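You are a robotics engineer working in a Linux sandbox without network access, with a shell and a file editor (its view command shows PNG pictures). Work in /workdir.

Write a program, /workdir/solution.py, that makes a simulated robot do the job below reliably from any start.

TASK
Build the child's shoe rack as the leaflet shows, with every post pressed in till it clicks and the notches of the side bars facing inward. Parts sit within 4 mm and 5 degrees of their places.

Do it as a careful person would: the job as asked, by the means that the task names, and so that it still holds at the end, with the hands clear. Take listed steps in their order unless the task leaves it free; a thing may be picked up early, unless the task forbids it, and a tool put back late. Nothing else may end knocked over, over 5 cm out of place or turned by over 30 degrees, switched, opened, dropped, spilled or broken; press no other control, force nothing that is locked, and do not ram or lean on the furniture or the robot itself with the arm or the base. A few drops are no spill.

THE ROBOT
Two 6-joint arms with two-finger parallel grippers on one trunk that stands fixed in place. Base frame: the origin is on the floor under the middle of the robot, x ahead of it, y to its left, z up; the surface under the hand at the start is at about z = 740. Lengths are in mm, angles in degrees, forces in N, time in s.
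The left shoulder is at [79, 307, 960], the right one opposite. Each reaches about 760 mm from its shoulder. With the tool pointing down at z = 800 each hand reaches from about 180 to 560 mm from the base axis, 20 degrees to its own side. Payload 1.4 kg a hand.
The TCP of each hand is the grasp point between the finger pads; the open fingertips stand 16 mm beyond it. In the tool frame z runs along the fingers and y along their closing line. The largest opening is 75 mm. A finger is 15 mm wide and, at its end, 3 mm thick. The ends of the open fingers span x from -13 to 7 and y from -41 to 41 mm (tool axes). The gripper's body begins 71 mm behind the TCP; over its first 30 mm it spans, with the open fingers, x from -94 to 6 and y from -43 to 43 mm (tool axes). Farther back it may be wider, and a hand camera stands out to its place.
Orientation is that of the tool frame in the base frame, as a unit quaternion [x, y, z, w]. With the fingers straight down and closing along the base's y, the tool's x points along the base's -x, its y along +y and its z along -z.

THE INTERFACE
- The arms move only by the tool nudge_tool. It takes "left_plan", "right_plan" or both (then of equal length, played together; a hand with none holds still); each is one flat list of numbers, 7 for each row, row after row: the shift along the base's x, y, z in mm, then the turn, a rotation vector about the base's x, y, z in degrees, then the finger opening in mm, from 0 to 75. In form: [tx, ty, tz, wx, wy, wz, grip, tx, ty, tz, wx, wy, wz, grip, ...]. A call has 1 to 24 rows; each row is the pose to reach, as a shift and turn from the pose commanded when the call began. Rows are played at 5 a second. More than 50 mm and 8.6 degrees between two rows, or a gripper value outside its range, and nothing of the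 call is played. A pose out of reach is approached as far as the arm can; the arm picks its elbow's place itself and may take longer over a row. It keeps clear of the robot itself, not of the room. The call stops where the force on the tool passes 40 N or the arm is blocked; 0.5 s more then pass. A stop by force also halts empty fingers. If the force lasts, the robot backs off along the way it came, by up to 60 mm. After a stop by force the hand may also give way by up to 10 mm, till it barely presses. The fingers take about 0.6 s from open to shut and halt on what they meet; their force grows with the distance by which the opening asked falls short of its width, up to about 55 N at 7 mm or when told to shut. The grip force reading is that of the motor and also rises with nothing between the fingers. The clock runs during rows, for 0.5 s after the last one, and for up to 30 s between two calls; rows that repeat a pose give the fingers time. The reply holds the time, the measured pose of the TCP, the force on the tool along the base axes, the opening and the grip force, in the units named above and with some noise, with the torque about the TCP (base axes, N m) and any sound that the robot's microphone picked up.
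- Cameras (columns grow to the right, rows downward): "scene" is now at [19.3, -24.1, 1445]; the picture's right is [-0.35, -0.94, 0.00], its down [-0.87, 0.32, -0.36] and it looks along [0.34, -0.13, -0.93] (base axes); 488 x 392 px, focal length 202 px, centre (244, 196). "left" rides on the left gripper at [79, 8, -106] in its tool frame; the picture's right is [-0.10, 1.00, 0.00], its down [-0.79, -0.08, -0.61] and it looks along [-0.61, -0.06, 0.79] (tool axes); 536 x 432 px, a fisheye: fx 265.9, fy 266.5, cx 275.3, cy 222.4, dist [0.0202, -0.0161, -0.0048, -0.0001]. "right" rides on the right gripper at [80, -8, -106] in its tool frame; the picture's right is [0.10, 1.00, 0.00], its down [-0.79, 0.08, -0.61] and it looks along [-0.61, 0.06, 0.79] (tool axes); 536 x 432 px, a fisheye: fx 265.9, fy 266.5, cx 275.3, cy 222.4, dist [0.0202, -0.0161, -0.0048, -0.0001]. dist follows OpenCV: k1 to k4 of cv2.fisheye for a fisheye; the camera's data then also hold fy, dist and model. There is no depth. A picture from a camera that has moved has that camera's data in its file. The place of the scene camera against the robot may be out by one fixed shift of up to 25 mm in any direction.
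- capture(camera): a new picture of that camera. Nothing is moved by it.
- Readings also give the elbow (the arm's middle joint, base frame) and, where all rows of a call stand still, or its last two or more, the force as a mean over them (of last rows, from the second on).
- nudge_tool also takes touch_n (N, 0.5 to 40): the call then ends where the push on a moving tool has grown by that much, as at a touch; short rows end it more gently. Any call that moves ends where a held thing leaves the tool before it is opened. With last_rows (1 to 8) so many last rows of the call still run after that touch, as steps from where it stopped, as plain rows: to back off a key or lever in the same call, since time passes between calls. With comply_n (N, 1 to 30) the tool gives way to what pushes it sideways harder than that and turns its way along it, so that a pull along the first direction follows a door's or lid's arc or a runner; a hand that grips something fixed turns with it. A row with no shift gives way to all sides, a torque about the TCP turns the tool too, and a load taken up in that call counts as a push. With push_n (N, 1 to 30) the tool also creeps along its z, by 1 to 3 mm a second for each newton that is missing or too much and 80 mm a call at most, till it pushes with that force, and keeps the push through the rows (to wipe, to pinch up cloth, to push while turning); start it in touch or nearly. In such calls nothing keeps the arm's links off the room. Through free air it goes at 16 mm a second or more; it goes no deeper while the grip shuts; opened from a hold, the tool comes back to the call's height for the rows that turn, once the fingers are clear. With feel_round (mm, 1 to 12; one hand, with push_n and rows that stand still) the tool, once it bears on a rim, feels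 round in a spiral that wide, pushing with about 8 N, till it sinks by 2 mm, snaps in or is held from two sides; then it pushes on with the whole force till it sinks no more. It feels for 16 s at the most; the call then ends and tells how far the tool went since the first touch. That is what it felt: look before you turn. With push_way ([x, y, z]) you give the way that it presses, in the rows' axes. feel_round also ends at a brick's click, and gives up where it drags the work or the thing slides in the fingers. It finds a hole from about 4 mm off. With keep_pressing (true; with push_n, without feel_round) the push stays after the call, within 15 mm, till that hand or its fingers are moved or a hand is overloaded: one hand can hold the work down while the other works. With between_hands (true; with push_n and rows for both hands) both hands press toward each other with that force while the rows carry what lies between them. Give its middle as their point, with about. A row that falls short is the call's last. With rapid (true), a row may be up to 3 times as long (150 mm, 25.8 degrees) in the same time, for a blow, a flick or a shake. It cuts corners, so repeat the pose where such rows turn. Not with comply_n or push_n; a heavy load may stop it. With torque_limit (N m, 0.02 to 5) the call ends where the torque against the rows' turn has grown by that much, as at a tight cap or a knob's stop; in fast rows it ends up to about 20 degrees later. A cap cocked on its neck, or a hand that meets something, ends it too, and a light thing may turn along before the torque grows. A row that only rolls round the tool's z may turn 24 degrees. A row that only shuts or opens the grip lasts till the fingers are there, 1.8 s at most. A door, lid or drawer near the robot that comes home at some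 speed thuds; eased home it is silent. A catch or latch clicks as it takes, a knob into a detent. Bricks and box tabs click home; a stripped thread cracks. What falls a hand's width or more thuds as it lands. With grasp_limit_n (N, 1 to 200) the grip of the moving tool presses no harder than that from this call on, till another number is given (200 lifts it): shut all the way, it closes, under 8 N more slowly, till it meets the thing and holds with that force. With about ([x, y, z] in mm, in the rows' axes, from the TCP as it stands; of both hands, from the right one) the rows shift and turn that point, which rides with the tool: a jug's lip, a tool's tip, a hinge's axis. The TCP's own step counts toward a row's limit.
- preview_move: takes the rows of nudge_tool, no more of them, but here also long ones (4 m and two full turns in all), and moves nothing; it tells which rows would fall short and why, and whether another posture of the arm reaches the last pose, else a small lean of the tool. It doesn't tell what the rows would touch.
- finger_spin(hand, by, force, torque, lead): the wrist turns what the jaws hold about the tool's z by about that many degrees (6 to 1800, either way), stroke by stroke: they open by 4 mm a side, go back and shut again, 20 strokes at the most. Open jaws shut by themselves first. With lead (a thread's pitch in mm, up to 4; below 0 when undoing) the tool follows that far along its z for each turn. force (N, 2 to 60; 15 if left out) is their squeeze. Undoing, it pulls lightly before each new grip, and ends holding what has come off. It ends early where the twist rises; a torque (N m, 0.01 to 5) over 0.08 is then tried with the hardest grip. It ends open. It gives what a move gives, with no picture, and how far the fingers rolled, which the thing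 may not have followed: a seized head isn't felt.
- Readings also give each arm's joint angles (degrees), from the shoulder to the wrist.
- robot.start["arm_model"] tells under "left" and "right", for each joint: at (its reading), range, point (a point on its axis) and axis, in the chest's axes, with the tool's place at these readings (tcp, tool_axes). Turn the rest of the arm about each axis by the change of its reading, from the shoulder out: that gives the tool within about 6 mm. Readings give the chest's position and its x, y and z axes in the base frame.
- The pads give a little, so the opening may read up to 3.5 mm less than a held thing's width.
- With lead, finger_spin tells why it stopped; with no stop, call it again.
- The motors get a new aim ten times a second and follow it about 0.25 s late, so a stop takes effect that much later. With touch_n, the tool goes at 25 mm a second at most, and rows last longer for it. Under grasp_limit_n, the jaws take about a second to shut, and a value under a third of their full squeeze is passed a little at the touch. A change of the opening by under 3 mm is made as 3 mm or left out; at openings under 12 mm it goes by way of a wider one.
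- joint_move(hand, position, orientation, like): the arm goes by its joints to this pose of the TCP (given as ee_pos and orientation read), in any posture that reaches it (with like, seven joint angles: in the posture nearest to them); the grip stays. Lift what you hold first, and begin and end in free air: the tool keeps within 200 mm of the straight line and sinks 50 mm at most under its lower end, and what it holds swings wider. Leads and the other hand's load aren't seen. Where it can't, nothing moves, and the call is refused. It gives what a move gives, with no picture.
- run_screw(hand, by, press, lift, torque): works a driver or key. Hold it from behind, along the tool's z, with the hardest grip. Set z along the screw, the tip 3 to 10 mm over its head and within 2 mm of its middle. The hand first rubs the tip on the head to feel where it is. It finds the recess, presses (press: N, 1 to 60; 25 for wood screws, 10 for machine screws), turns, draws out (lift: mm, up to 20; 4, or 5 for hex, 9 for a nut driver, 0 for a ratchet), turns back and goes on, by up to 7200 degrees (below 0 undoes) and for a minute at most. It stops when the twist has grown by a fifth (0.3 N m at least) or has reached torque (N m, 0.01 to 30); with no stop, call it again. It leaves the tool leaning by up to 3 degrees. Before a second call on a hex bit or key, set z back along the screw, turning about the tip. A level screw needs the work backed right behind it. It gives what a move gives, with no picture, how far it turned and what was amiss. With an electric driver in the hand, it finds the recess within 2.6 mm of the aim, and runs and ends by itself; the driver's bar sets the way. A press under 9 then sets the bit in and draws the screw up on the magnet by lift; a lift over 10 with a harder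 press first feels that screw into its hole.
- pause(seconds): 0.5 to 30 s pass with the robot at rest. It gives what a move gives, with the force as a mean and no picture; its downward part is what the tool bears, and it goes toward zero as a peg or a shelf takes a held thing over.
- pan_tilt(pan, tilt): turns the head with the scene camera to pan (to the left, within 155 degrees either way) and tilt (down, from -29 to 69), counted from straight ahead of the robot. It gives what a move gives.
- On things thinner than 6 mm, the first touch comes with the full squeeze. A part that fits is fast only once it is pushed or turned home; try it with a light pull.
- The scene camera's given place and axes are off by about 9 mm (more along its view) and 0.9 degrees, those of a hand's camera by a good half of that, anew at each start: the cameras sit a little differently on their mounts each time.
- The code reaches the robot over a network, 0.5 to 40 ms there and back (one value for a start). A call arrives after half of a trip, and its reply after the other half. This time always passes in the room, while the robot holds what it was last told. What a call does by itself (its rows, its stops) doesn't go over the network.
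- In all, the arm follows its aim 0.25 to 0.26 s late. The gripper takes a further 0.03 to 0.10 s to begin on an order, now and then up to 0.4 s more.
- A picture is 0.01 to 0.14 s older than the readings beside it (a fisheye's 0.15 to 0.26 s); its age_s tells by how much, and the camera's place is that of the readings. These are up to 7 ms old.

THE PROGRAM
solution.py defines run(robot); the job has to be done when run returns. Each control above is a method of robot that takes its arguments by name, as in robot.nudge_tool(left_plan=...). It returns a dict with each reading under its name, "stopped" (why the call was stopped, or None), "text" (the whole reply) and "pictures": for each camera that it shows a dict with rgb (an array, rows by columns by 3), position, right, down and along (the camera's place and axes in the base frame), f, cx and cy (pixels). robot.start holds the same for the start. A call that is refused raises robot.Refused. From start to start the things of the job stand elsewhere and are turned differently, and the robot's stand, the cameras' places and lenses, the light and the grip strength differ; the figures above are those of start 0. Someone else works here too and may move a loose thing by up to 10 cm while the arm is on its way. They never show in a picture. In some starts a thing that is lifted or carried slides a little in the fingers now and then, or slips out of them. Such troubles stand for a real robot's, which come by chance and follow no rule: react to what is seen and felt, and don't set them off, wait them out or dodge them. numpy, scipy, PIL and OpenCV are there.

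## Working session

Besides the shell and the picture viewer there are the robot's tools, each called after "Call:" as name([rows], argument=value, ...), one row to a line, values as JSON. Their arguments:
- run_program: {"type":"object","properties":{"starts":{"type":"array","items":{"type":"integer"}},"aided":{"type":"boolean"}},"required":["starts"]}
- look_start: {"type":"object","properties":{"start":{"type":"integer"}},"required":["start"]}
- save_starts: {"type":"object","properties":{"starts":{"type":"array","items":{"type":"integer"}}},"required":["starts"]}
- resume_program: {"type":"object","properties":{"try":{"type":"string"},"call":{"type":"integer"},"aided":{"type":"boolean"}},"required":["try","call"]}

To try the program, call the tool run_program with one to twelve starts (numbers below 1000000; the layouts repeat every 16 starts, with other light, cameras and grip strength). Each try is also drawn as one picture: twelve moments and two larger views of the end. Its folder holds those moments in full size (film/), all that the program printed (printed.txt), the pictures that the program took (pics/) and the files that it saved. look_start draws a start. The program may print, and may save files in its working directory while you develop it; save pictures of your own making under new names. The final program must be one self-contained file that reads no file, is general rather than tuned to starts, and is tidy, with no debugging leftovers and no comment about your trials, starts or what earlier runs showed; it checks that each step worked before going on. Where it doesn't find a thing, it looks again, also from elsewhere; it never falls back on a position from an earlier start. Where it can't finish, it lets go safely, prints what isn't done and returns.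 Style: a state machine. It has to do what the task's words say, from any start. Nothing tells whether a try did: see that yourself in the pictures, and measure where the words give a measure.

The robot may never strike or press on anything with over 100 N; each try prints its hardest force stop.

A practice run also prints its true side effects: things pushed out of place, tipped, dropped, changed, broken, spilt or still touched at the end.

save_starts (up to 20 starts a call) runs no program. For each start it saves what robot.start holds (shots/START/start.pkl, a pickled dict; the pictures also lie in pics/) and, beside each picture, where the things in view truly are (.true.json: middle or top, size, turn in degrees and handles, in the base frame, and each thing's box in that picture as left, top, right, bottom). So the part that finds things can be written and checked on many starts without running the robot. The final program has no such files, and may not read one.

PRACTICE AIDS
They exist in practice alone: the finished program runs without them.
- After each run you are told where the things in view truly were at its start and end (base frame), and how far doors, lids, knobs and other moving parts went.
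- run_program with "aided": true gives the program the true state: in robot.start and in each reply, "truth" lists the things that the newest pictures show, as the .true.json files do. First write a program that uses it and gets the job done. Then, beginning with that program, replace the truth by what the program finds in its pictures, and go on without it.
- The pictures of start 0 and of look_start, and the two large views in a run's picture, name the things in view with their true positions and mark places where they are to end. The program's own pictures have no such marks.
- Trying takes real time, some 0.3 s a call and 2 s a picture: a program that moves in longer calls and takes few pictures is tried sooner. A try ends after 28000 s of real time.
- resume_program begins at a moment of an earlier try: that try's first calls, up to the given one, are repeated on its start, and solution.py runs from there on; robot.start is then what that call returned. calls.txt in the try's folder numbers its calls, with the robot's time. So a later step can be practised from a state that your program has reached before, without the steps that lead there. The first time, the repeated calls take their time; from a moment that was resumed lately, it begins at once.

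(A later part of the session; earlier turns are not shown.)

View /workdir/v/a.png

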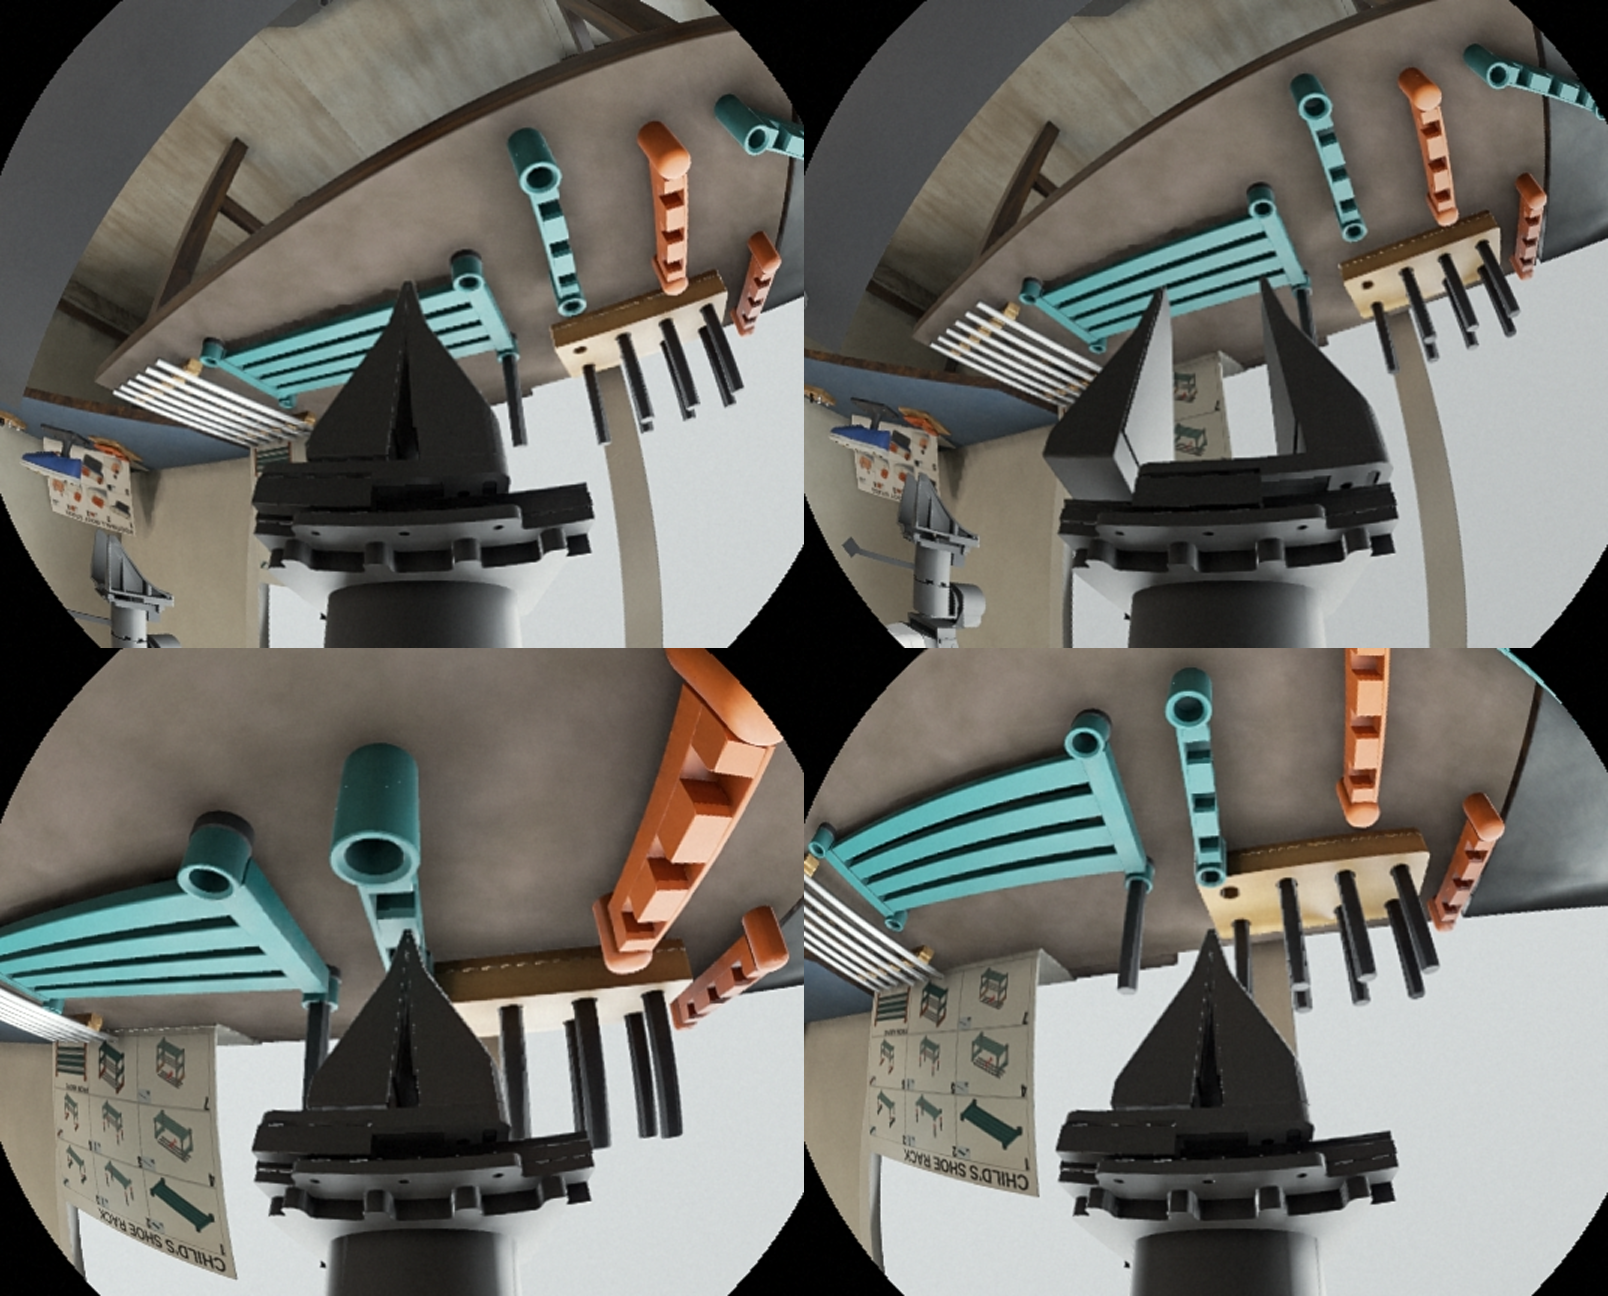

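```bash
cd /workdir; cat > dev/t10.py <<'EOF'
from base1 import *
L=pickle.load(open('../runs/010_start4/log.pkl','rb'))
st=pickle.load(open('../shots/4/start.pkl','rb'))
class R: start=st
b=C(R); h='left'
for i,e in enumerate(L):
    n=32+i
    if e['kind']=='move' and (38<=n<=50 or n>=114):
        b.r=e['r']; print(n,e['tag'],b.true(h)[:3,3],np.degrees(e['qc']-b.q(h)),e['r']['left_contact_force'],e['r']['left_grip_width'],e['r']['t'])
EOF
cd dev; python t10.py; cd ..; ls runs/010_start4/film
cat > solution.py <<'EOF'
import sys; sys.path.insert(0,'/workdir/dev')
from base1 import *
def run(robot):
    for i in range(1):
        c=robot.capture(camera='left'); print([(o['name'],o['centre']) for o in c['truth'] if 'post' in o['name'] or 'mid' in o['name']])
    for g in (25,18,14,10,0):
        r=robot.nudge_tool(left_plan=[0,0,0,0,0,0,g]*3); print(r['left_grip_width'],r['left_grasp_force'],r['left_ee_pos'])
        c=robot.capture(camera='left'); print([(o['centre'],o['tilt']) for o in c['truth'] if 'post' in o['name']])
EOF
```

```text
38 line [543.41 107.43 940.9 ] [ 0.08  2.54 -2.47  2.91  0.48 -0.94] [-7.1, 2.6, -2.2] 36.2 42.8
39 line [564.44 234.25 930.06] [-0.4   2.3  -2.7   2.74  0.83 -0.74] [-9.0, -0.4, -2.1] 36.2 44.6
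40 line [565.79 234.31 890.05] [-0.4  -1.84  0.4  -1.31  0.73 -0.83] [8.7, -1.8, 1.1] 36.2 46.3
41 settle [575.79 233.86 892.25] [-0.4   1.73 -0.76 -0.41  1.11 -0.83] [-7.9, 1.2, -0.8] 36.2 47.0
42 settle [561.77 235.87 881.78] [-0.4  -1.93  0.42  1.5   1.29 -0.83] [8.0, -1.3, 0.1] 36.2 47.7
43 settle [561.03 236.82 880.77] [-0.4  -2.28  0.33 -1.26  1.16 -0.83] [8.0, -2.0, -1.2] 36.2 48.5
44 line [565.33 236.6  852.27] [-0.4   1.59  1.17 -1.45  0.94 -0.92] [-0.3, -0.4, 1.9] 36.2 50.0
45 settle [563.03 236.53 845.86] [-0.4  -1.62  0.41 -1.29 -0.57 -0.92] [6.2, -1.4, 0.3] 36.2 50.7
46 settle [564.03 236.14 846.86] [-0.4  -1.52 -1.43  1.66 -0.59 -0.92] [0.1, -1.3, -2.0] 36.2 51.4
47 settle [567.39 236.72 854.29] [-0.3  -1.52 -0.59  1.02 -0.59 -0.92] [-1.9, -0.7, -1.2] 36.2 52.1
48 settle [567.25 234.92 854.73] [-0.21 -1.52  1.27 -1.86 -0.59 -0.92] [2.6, -0.6, -0.4] 36.2 52.9
49 grip [568.6  235.76 854.95] [-0.11 -1.52  1.27 -1.56 -0.59 -0.82] [4.1, -0.9, -0.5] 0.0 54.4
50 line [569.34 235.58 898.91] [-0.09  1.82 -1.31  1.8  -0.49 -0.71] [-8.9, 0.9, -1.8] 0.0 56.1
115 line [406.53 204.43 933.83] [-0.12  0.77 -1.64 -0.9   1.1   1.21] [-4.3, 0.1, -1.9] 35.8 124.3
116 line [396.57 206.88 842.65] [-0.45  1.1   0.71 -3.06  0.89  0.9 ] [-0.4, -1.1, 1.7] 35.8 125.7
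117 line [413.76 202.54 803.31] [-0.36  1.31  0.88 -1.93 -0.89  0.82] [-0.1, -2.0, 2.6] 35.8 127.2
118 settle [408.79 204.71 801.83] [-0.39  1.51  1.06  1.33 -0.79  0.72] [-0.4, -0.4, 2.1] 35.8 127.9
119 settle [405.41 205.54 799.36] [-0.39  1.61  0.84 -1.95 -0.79  0.72] [-0.6, 0.0, 1.5] 35.8 128.6
120 settle [412.04 204.96 799.38] [-0.29  1.01 -0.87 -1.52 -0.89  0.82] [-3.9, 0.9, 0.9] 35.8 129.4
121 line [423.55 199.88 785.3 ] [-0.32  3.52  1.9  -1.27 -0.4   0.62] [-5.4, 1.8, 16.2] 35.8 130.9
122 settle [422.04 200.4  782.96] [-0.32  5.73  2.86  1.39  1.18  0.42] [-7.6, 3.0, 25.4] 35.8 131.8
123 settle [420.27 200.91 779.5 ] [-0.32  7.43  3.71  1.73  1.57 -0.15] [-7.4, 2.1, 32.6] 35.8 132.5
124 settle [416.94 200.3  776.65] [-0.52  8.94  4.17  2.18  1.96 -0.55] [-9.1, 2.7, 37.1] 35.8 133.2
125 settle [423.75 199.45 785.94] [-0.66 11.55  5.23  2.43  2.34 -0.74] [-3.2, 0.6, 9.3] 35.8 134.1
126 grip [425.89 196.75 787.39] [ 0.   0.1  0.   0.6  0.7 -0.1] [0.2, -0.4, 3.3] 0.0 135.4
128 line [408.02 204.46 924.89] [-0.02 -1.58 -2.75  2.41  1.19 -0.18] [-0.2, -0.6, -3.3] 0.0 138.0
00_30s.png
01_43s.png
02_48s.png
03_60s.png
04_72s.png
05_78s.png
06_91s.png
07_96s.png
08_107s.png
09_120s.png
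10_127s.png
11_138s.png
```

Call:
resume_program(try="010_start4", call=48, aided=true)

```text
start 4: the program ran to its end; ended at 60 s after 11 calls; force stops 0; side effects: sr post2 is still touched; picture: runs/011_start4/film.png
truly, at the start (base frame, mm): bottom shelf middle [447.0, -34.0, 753.0], turned -98.0 degrees; middle side bar middle [379.0, 434.0, 760.0], turned 153.0 degrees; middle side bar middle [388.0, 208.0, 760.0], turned 83.0 degrees; rack rail middle [475.0, -259.0, 758.0], turned 0.0 degrees; rack rail middle [475.0, -299.0, 758.0], turned 0.0 degrees; rack rail middle [475.0, -339.0, 758.0], turned 0.0 degrees; top side bar middle [421.0, 300.0, 759.0], turned -93.0 degrees; top side bar middle [590.0, 407.0, 759.0], turned -93.0 degrees; rack rail middle [475.0, -379.0, 758.0], turned 0.0 degrees; rack rail middle [475.0, -419.0, 758.0], turned 0.0 degrees; rack rail middle [475.0, -459.0, 758.0], turned 0.0 degrees; rack post middle [566.0, 336.0, 807.0], turned -90.0 degrees; rack post middle [566.0, 286.0, 807.0], turned -90.0 degrees; rack post middle [566.0, 236.0, 807.0], turned -90.0 degrees; rack post middle [566.0, 186.0, 807.0], turned -90.0 degrees; rack post middle [616.0, 336.0, 807.0], turned -90.0 degrees
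truly, at the end (base frame, mm): bottom shelf middle [447.0, -34.0, 753.0], turned -98.0 degrees; middle side bar middle [379.0, 434.0, 760.0], turned 153.0 degrees; middle side bar middle [388.0, 208.0, 760.0], turned 83.0 degrees; rack rail middle [475.0, -259.0, 758.0], turned 0.0 degrees; rack rail middle [475.0, -299.0, 758.0], turned 0.0 degrees; rack rail middle [475.0, -339.0, 758.0], turned 0.0 degrees; top side bar middle [421.0, 300.0, 759.0], turned -93.0 degrees; top side bar middle [590.0, 407.0, 759.0], turned -93.0 degrees; rack rail middle [475.0, -379.0, 758.0], turned 0.0 degrees; rack rail middle [475.0, -419.0, 758.0], turned 0.0 degrees; rack rail middle [475.0, -459.0, 758.0], turned 0.0 degrees; rack post middle [566.0, 336.0, 807.0], turned -90.0 degrees; rack post middle [566.0, 286.0, 807.0], turned -90.0 degrees; rack post middle [564.0, 235.0, 807.0], turned -90.0 degrees; rack post middle [541.0, 109.0, 807.0], turned -99.0 degrees; rack post middle [616.0, 336.0, 807.0], turned -90.0 degrees
[('middle side bar', [379.0, 434.0, 760.0]), ('middle side bar', [388.0, 208.0, 760.0]), ('rack post', [566.0, 336.0, 807.0]), ('rack post', [566.0, 286.0, 807.0]), ('rack post', [565.0, 236.0, 807.0]), ('rack post', [541.0, 109.0, 807.0]), ('rack post', [616.0, 336.0, 807.0])]
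25.3 0.0 [581.8, 231.1, 858.4]
[([566.0, 336.0, 807.0], 0), ([566.0, 286.0, 807.0], 0), ([565.0, 236.0, 807.0], 0), ([541.0, 109.0, 807.0], 0), ([616.0, 336.0, 807.0], 0)]
18.2 0.0 [582.0, 230.7, 856.2]
[([566.0, 336.0, 807.0], 0), ([566.0, 286.0, 807.0], 0), ([565.0, 236.0, 807.0], 0), ([541.0, 109.0, 807.0], 0), ([616.0, 336.0, 807.0], 0)]
14.1 0.1 [581.9, 231.0, 856.2]
[([566.0, 336.0, 807.0], 0), ([566.0, 286.0, 807.0], 0), ([565.0, 235.0, 807.0], 0), ([541.0, 109.0, 807.0], 0), ([616.0, 336.0, 807.0], 0)]
10.2 0.0 [581.9, 230.6, 856.3]
[([566.0, 336.0, 807.0], 0), ([566.0, 286.0, 807.0], 0), ([564.0, 236.0, 807.0], 1), ([541.0, 109.0, 807.0], 0), ([616.0, 336.0, 807.0], 0)]
0.0 40.0 [582.0, 231.0, 856.4]
[([566.0, 336.0, 807.0], 0), ([566.0, 286.0, 807.0], 0), ([564.0, 235.0, 807.0], 3), ([541.0, 109.0, 807.0], 0), ([616.0, 336.0, 807.0], 0)]
```

```bash
cd /workdir; python -c "
from mont import mont; import glob,cv2
f=sorted(glob.glob('runs/011_start4/pics/*_left.png'))
mont([cv2.imread(x)[60:330,150:400] for x in f[-6:]],'v/a.png',3,2)"
```

```text
(no output)
```

View /workdir/v/a.png

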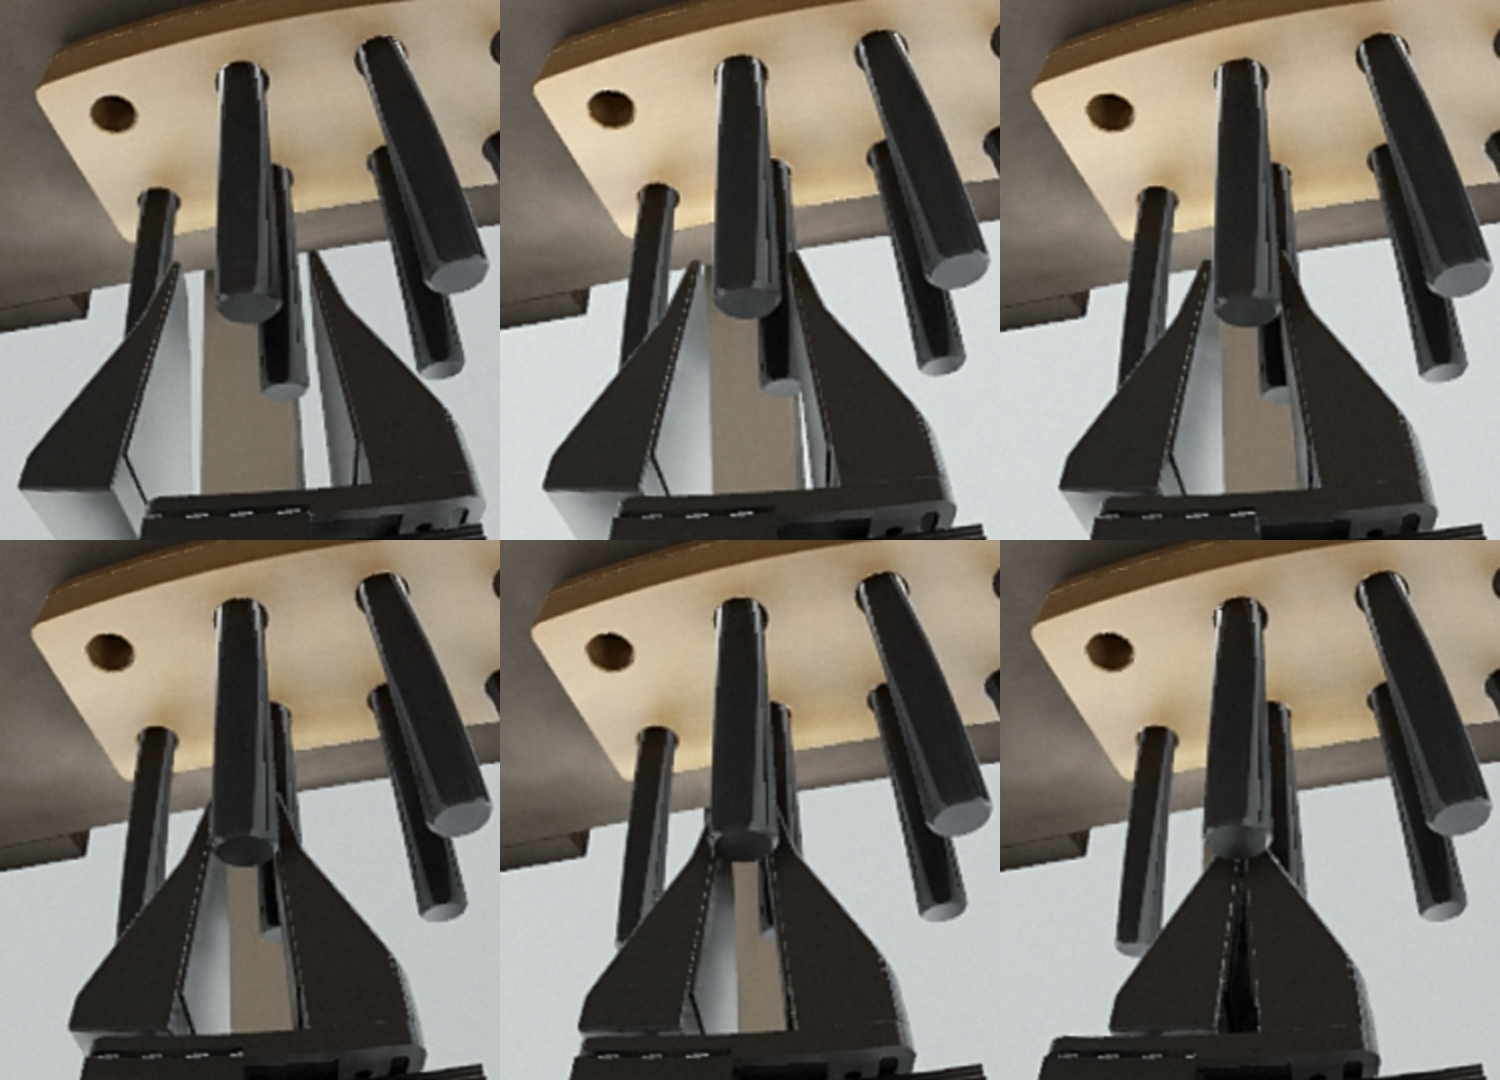

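```bash
cd /workdir; cat > dev/t11.py <<'EOF'
from base1 import *
from shp0 import *
from t7 import posts,block
import json,glob
st=pickle.load(open('../shots/4/start.pkl','rb'))
class R: start=st
b=C(R); h='left'; print(b.cal[h])
L=pickle.load(open('../runs/010_start4/log.pkl','rb')); b.r=L[48-32]['r']
f=sorted(glob.glob('../runs/011_start4/pics/*_left.png'))[-6]; pic=json.load(open(f[:-3]+'json')); pic['rgb']=cv2.imread(f)[:,:,::-1]
v=View(pic); G=inv(b.meas(h))@v.given; y=b.cal[h]; X=G@twist(np.r_[y[1,:3],np.radians(y[1,3:])]); print('given',G[:3,3],'cal',X[:3,3])
for n,p in dict(tip=(6,0,22),neck=(3,6.5,-1),inn=(5.5,3,-45)).items(): print(n,apply(X@inv(G),np.array(p)))
v.T=b.true(h)@X; print('model cam',v.T[:3,3])
Bk=pose(np.eye(3),[591,261,740])
sh=Shape('black',[],[[x,y,31,126,7.6] for x in(-25,25) for y in(-75,-25,25,75) if (x,y)!=(-25,-75)],step=6.03)
r,fr,H,_=fit_cam(v,sh,Bk,(8,6,4,3,2,2)); print('fit cam',v.T[:3,3],np.median(abs(r)),fr)
Tt=v.T@inv(X); print('tool',Tt[:3,3],b.true(h)[:3,3]); print('post top in tool',apply(inv(Tt),np.array([565.5,236,866])))
L=pickle.load(open('../runs/008_start4/log.pkl','rb'))
for e in L:
    if e['kind']=='pic':
        b.r=e['r']; v=View(e['pic']); v.T=b.true(h)@X; p0=v.T[:3,3].copy(); sh=Shape('black',[],[[x,y,31,126,7.6] for x in(-25,25) for y in(-75,-25,25,75) if (x,y)!=(-25,-75)],step=6.03)
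        r,fr,H,_=fit_cam(v,sh,Bk,(8,6,4,3,2,2)); print(v.T[:3,3]-p0,np.median(abs(r)),fr,(v.T@inv(X))[:3,3]-b.true(h)[:3,3])
EOF
cd dev; python t11.py;  cd ..; python -c "
from mont import mont; import glob,cv2
f=sorted(glob.glob('runs/007_start4/pics/*_right.png'))
mont([cv2.imread(x)[20:260,120:420] for x in f[-4:]],'v/a.png',2,3)"
```

```text
[[ -2.39   0.78  -0.8    2.15  -0.9    2.31]
 [  6.93   3.96 -11.68  -0.52  -1.11  -0.26]
 [  0.36 -13.75  -5.24  -0.2   -0.68  -0.29]
 [  0.     0.     0.     0.     0.     0.  ]
 [  0.     0.     0.     0.     0.     0.  ]
 [  0.     0.     0.     0.     0.     0.  ]
 [  0.     0.     0.     0.     0.     0.  ]]
given [  79.18    8.98 -105.58] cal [  82.54   16.28 -117.21]
tip [8.53 4.3  9.63]
neck [  5.64  11.21 -13.27]
inn [  8.49   8.56 -57.3 ]
model cam [452.21 265.9  936.12]
fit cam [438.65 265.32 924.53] 0.40032557855885836 0.30120481927710846
tool [562.02 234.49 856.35] [567.25 234.92 854.73]
post top in tool [-7.27  1.46 -7.26]
[ 4.66 -2.97  0.86] 0.3585003922641519 0.9349240780911063 [ 4.65 -2.7   0.64]
[ -7.18 -18.5  -12.09] 0.6663033623594996 0.2733644859813084 [ 0.24 -7.96 -2.79]
[-10.86  -3.14   4.91] 0.4538860710475183 0.23555555555555555 [-9.89 -1.96  6.06]
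[-12.3   -4.87   1.71] 0.38123430156323745 0.2261640798226164 [-10.74  -2.53   3.28]
[-0.5   8.65 18.06] 0.3110745330737305 0.2161520190023753 [-5.9   3.58 11.66]
[-31.69  38.79 -36.94] 0.3503940375030642 0.25 [-31.37  19.13 -11.82]
[ 8.74 -3.12  0.21] 0.30125406794981824 0.8385964912280702 [ 8.04 -2.46 -1.78]
```

View /workdir/v/a.png

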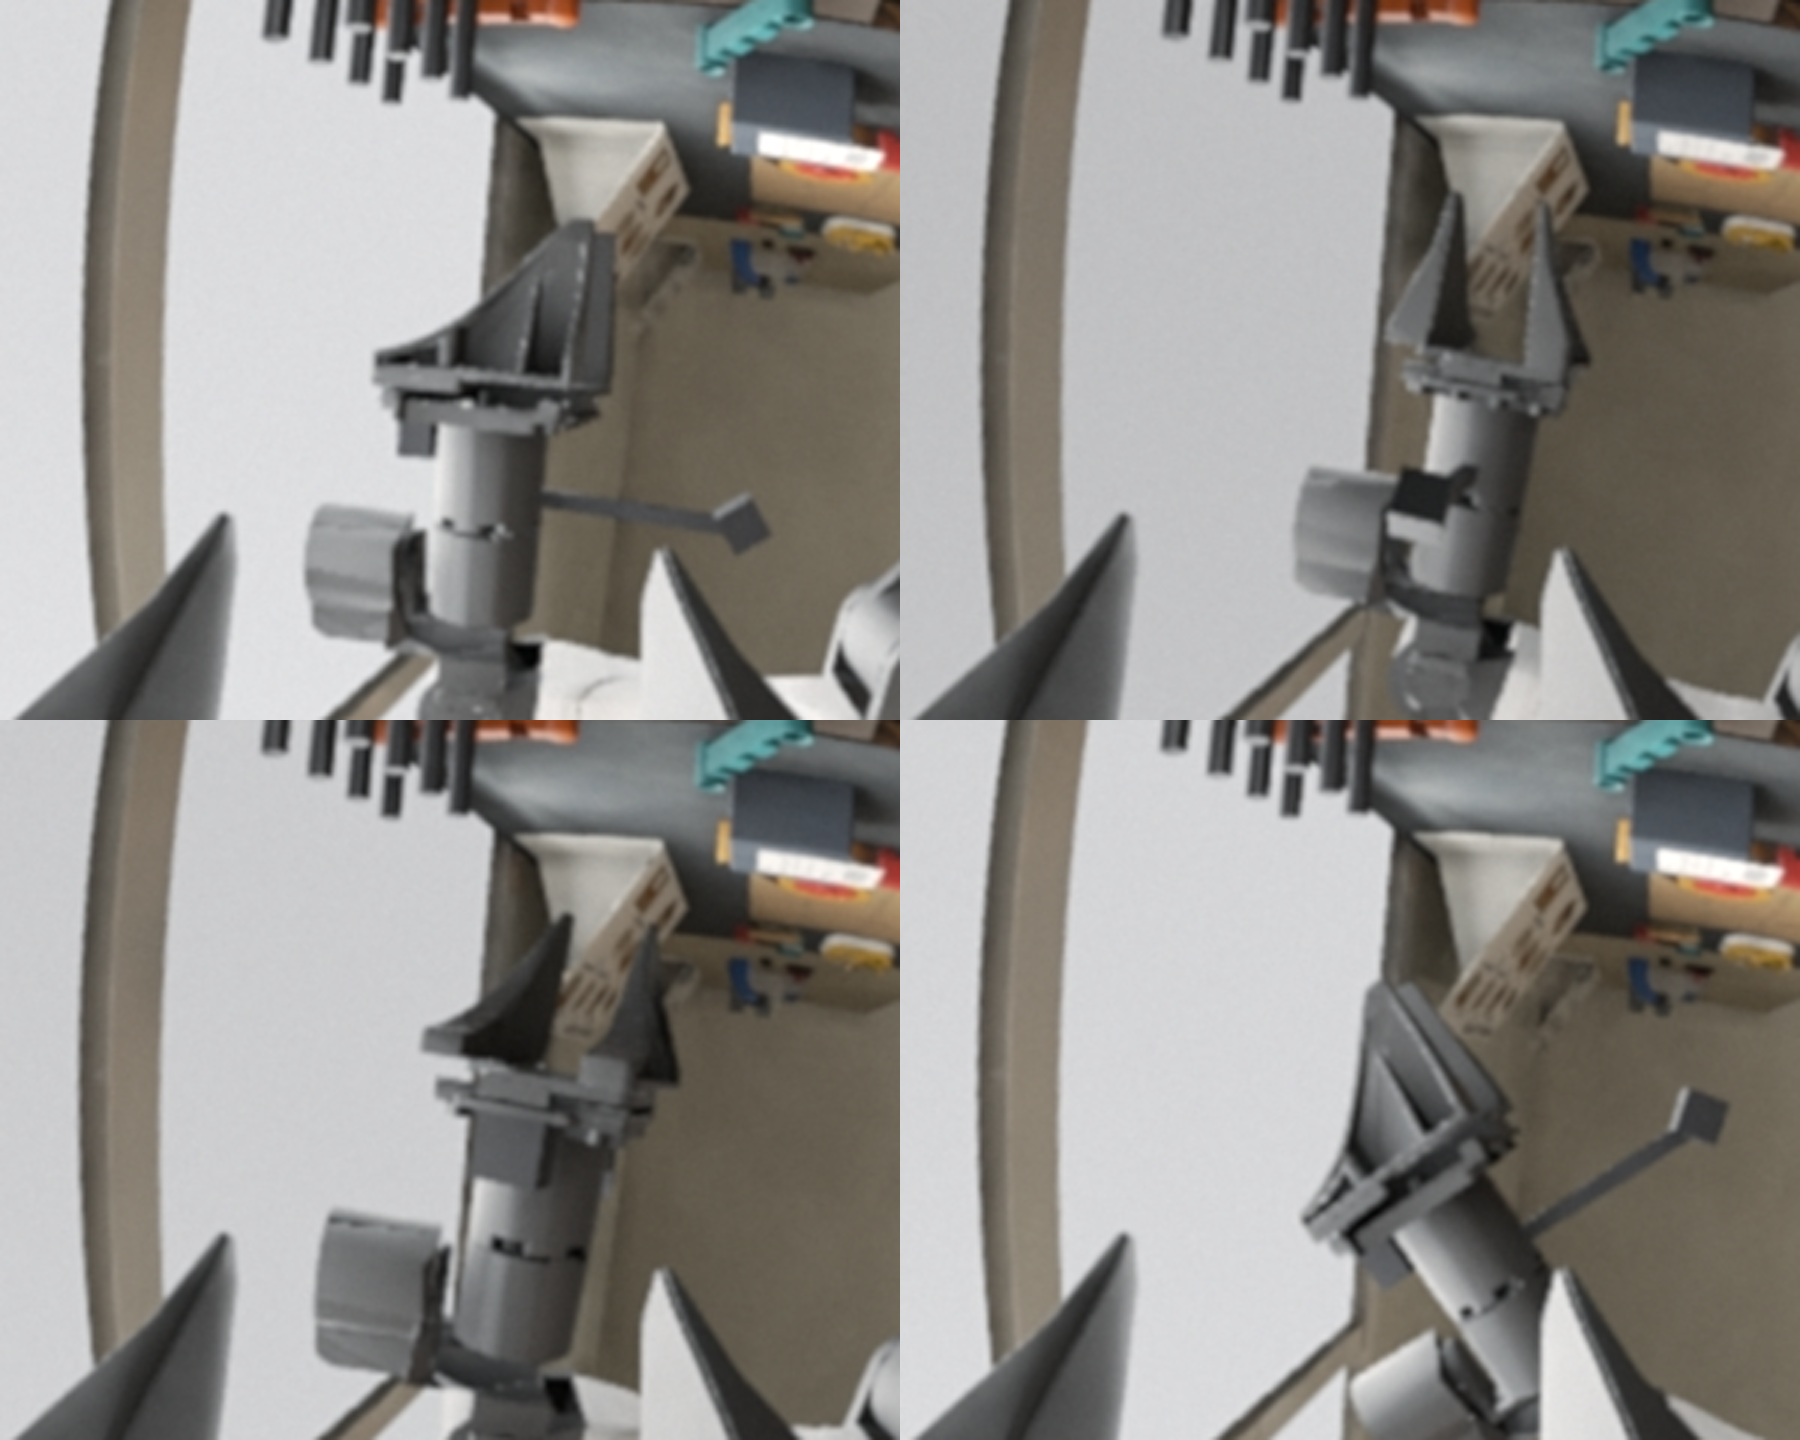

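```bash
cd /workdir; python -c "
from mont import mont; import glob,cv2
mont([cv2.imread(f'shots/{s}/pics/000_{h}.png')[160:320,100:450] for s in range(0,16) for h in ('left','right') if (s+(h=='left'))%2],'v/a.png',4,1.35)
mont([cv2.imread(f'shots/{s}/pics/000_scene.png')[60:330] for s in range(0,16)],'v/b.png',4,1)"
```

```text
(no output)
```

View /workdir/v/a.png

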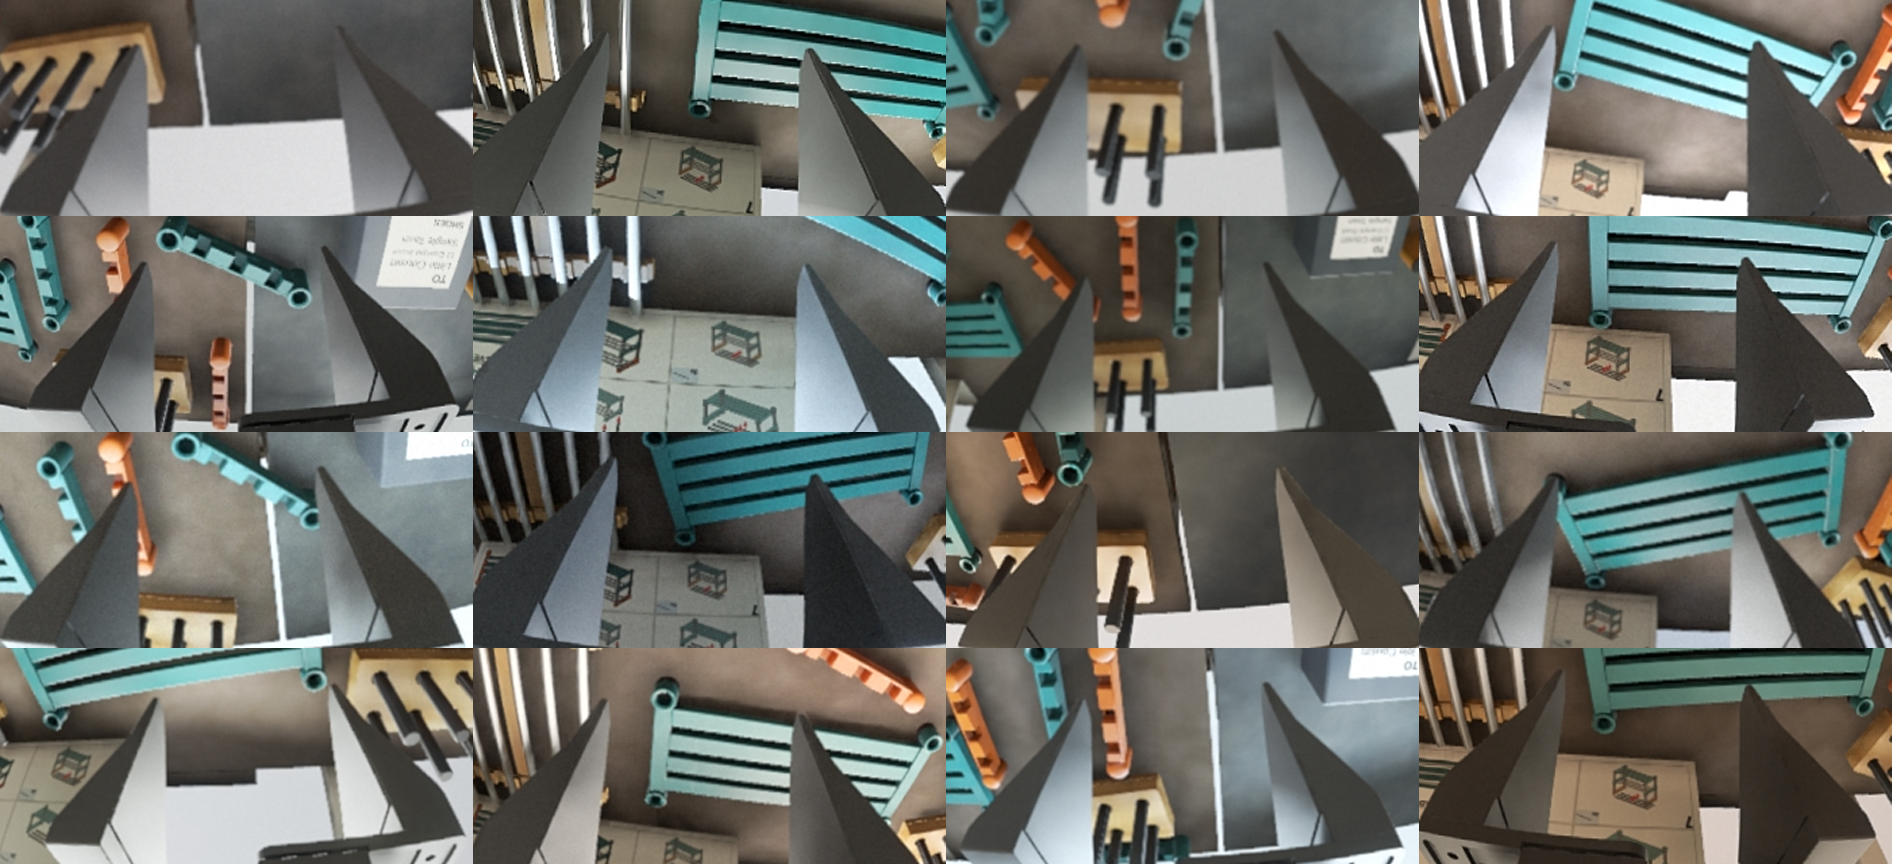

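View /workdir/v/b.png

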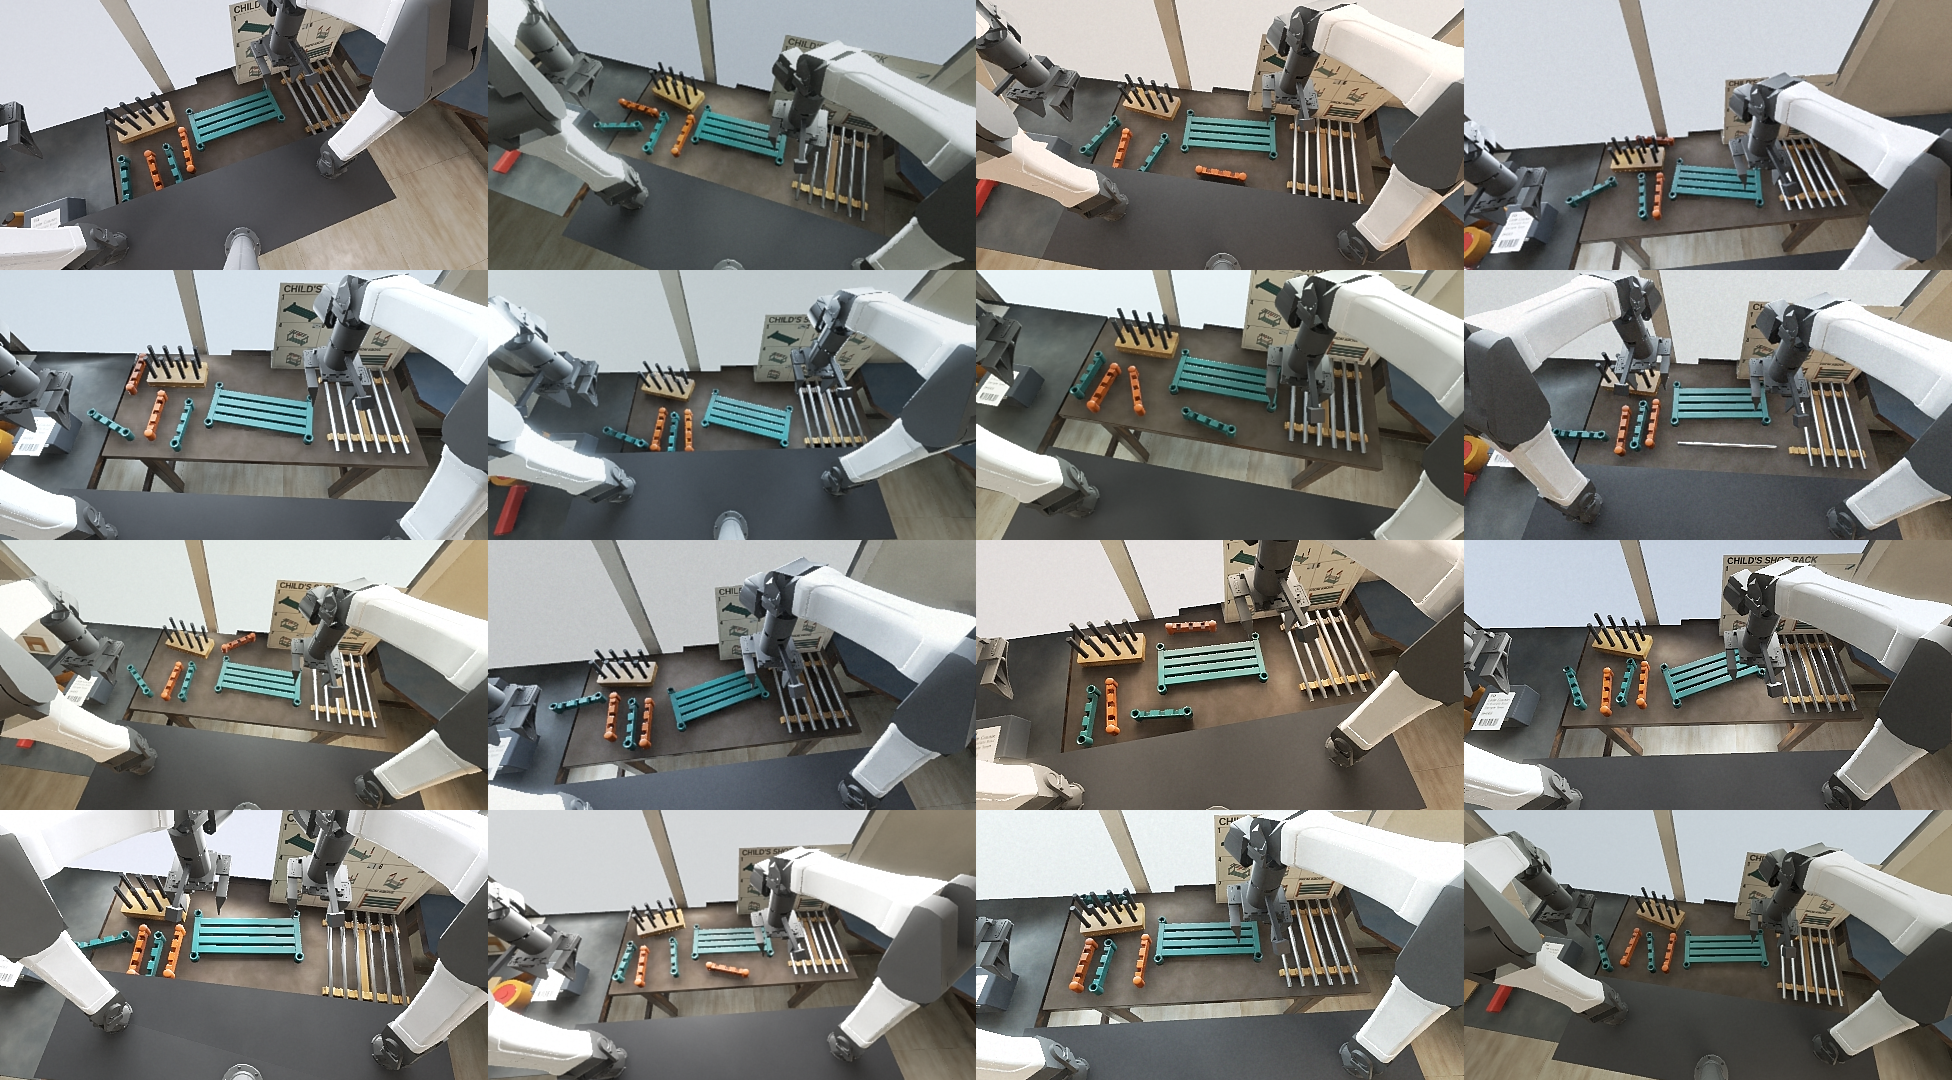

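```bash
cd /workdir; cat > dev/t12.py <<'EOF'
import pickle,sys
sys.path.insert(0,'..')
from mont import mont
from shp0 import *
from scipy.optimize import least_squares
from scipy.sparse import lil_matrix
NOM={'left':pose(expm(np.radians([-28.44,-31.35,91.78])),[78.85,7.82,-105.57]),'right':pose(expm(np.radians([-30.6,-27.74,81.11])),[79.26,-7.82,-106.42])}
Z=np.array([16,13,6,-2,-9,-20,-32,-42.])
par=np.array([[1.5,2.3,3.8,5.4,7,12,17.5,22],[4,4,4,4,4,4,4,4],[6.5]*8,[-6,-12,-17,-22,-27,-35,-43,-52]],float)
zs=np.r_[15.5,15,14,np.arange(13,-42,-1.5)]
def curves(par,g):
    f=lambda i:np.interp(-zs,-Z,par[i]); out=[]
    for s in(-1,1):
        out+=[np.c_[f(1),s*(g/2+f(0)),zs],np.c_[f(2),s*g/2+0*zs,zs],np.c_[f(3),s*g/2+0*zs,zs]]
    return np.array(out)
def proj(v,X,P): return v.pix((P-X[:3,3])@X[:3,:3])
def normals(uv):
    t=unit(np.gradient(uv,axis=1)); return np.stack([t[...,1],-t[...,0]],-1)
def grad(v):
    L=cv2.GaussianBlur(np.sqrt(v.rgb+10),(0,0),.8); return cv2.Sobel(L,-1,1,0)/8,cv2.Sobel(L,-1,0,1)/8
def along(G,uv,n): return np.linalg.norm(sample(G[0],uv)*n[...,:1]+sample(G[1],uv)*n[...,1:],axis=-1)
obs=[]; cams=[]
for s in range(16):
    st=pickle.load(open(f'../shots/{s}/start.pkl','rb'))
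    for h in NOM: obs.append((len(cams),View(st['pictures'][h]),75.)); cams.append(h)
for e in pickle.load(open('../runs/007_start4/log.pkl','rb')):
    if e['kind']=='pic' and e['tag']=='fing' and e['r'][e['h']+'_grip_width']>20: obs.append((8+(e['h']=='right'),View(e['pic']),e['r'][e['h']+'_grip_width']))
for e in pickle.load(open('../runs/008_start4/log.pkl','rb')):
    if e['kind']=='pic' and e['r']['left_grip_width']>20: obs.append((8,View(e['pic']),e['r'][e['h']+'_grip_width']))
Gs=[grad(o[1]) for o in obs]; D=np.zeros((32,6))
mount=lambda c,d: pose(np.eye(3),d[:3])@NOM[cams[c]]@twist(np.r_[0,0,0,np.radians(d[3:])])
for c in range(32):
    v=obs[c][1]; P=curves(par,75); n=normals(proj(v,NOM[cams[c]],P)); G=[cv2.GaussianBlur(x,(0,0),1) for x in Gs[c]]
    g=np.arange(-12,12.1,1.); gr=np.array(np.meshgrid(g,g,g[::2])).reshape(3,-1).T@NOM[cams[c]][:3,:3].T
    uv=proj(v,NOM[cams[c]],P[:,::2].reshape(-1,3)[None]-gr[:,None]); sc=np.minimum(along(G,uv,n[:,::2].reshape(-1,2)[None]),.4).mean(1)
    D[c,:3]=gr[sc.argmax()]
print(D[:,:3].T)
par0=par.copy()
for reach in(5,4,3,2.5,2,2,1.5):
    M=[]
    for (c,v,g),G in zip(obs,Gs):
        uv=proj(v,mount(c,D[c]),curves(par,g)); n=normals(uv).reshape(-1,2); o=np.arange(-reach,reach+.01,.25)
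        sep=np.ones(uv.shape[:2],bool)
        for b in(0,3):
            for i in range(3):
                for j in range(3):
                    if i!=j: sep[b+i]&=(np.linalg.norm(uv[b+i][:,None]-uv[b+j][None],axis=2).min(1)>4)|(i!=1)
        uv=uv.reshape(-1,2); a=along(G,uv[:,None]+o[None,:,None]*n[:,None],n[:,None]); i=a.argmax(1); ok=(i>0)&(i<len(o)-1)&(a.max(1)>.2)&sep.ravel()
        M.append((ok,(uv+o[i][:,None]*n)[ok],n[ok]))
    def res(x):
        p=x[:32].reshape(4,8); d=x[32:].reshape(32,6); out=[]
        for (c,v,g),(ok,m,n) in zip(obs,M): out.append(((proj(v,mount(c,d[c]),curves(p,g).reshape(-1,3)[ok])-m)*n).sum(1)*.6)
        return np.r_[np.concatenate(out),(d/[4,4,4,.5,.5,.5]).ravel()*.7,((p-par0)/np.array([[5],[2],[.7],[10]])).ravel(),np.diff(p[1]),np.diff(p[2])*2]
    s=least_squares(res,np.r_[par.ravel(),D.ravel()],loss='soft_l1',f_scale=.5,max_nfev=4); par=s.x[:32].reshape(4,8); D=s.x[32:].reshape(32,6); print(reach,np.median(abs(s.fun))/.6)
print(par); print(D.mean(0),D.std(0)); print(D[8:10])
ims=[]
for k in(0,1,4,7,8,9,20,33,34,36,37,39):
    c,v,g=obs[k]; img=cv2.resize((255*(v.rgb/255)**.7)[:,:,::-1].astype(np.uint8),None,fx=2,fy=2,interpolation=cv2.INTER_CUBIC)
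    for u in (proj(v,mount(c,D[c]),curves(par,g)).reshape(-1,2)+.5)*2-.5: cv2.circle(img,tuple(np.round(u*16).astype(int)),12,(255,0,255),-1,cv2.LINE_AA,4)
    ims.append(img[330:620,240:860])
mont(ims,'../v/a.png',3,1)
pickle.dump((par,D),open('fing.pkl','wb'))
EOF
cd dev; time python t12.py
```

```text
[[ -8.81  -0.16  -0.54  -7.57  -6.74   1.35   2.88 -11.25   1.63  -1.7   -0.12  -5.57   5.19  -2.98  -2.64  -6.18  -2.49   5.47   0.79 -10.13  -3.22   1.85  -2.26   2.65   4.55
   -8.69  -0.96   1.35   0.47   0.51  -0.33  -5.51]
 [ -0.86   0.02  -1.06   1.75   2.35   4.89   2.29   1.1    1.16   4.19   2.     1.55   4.53  -3.72  -0.26   2.61   4.78  -2.54   0.08  -0.01  -0.32   1.83  -1.23   2.76  -3.58
   -5.18   0.91   2.88   4.06  -2.06  -1.04   0.54]
 [  3.27  10.   -10.61   6.68   5.1   -4.39   7.45   6.42  -8.78   5.97  -5.     5.71  -0.72  13.16  -9.64   0.1    0.97  -5.71   0.61   4.84   2.55  -3.77  -1.84   1.84 -11.94
    8.87   4.39   8.42  -4.39   5.61   2.19  -4.29]]
5 0.5899710586355005
4 0.3271419787019343
3 0.2931641013763614
2.5 0.27275307912624536
2 0.26730356405920785
2 0.25810137748519174
1.5 0.25489010306525667
[[  2.8    3.19   4.16   5.54   6.5   10.47  15.02  19.21]
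 [  4.8    4.9    5.21   5.27   5.49   5.88   6.34   6.23]
 [  4.81   4.88   4.85   5.37   6.17   7.25   8.48   9.49]
 [ -9.31 -11.64 -18.34 -23.66 -28.16 -34.98 -42.7  -49.7 ]]
[-1.33  0.87  2.14  0.08 -0.05  0.03] [4.27 2.27 6.32 0.26 0.56 0.28]
[[ 1.31  3.3  -6.22 -0.08 -0.69  0.43]
 [-2.57  4.04  7.64  0.58 -0.06 -0.05]]
real	0m39.808s
user	0m44.171s
sys	0m0.773s
```

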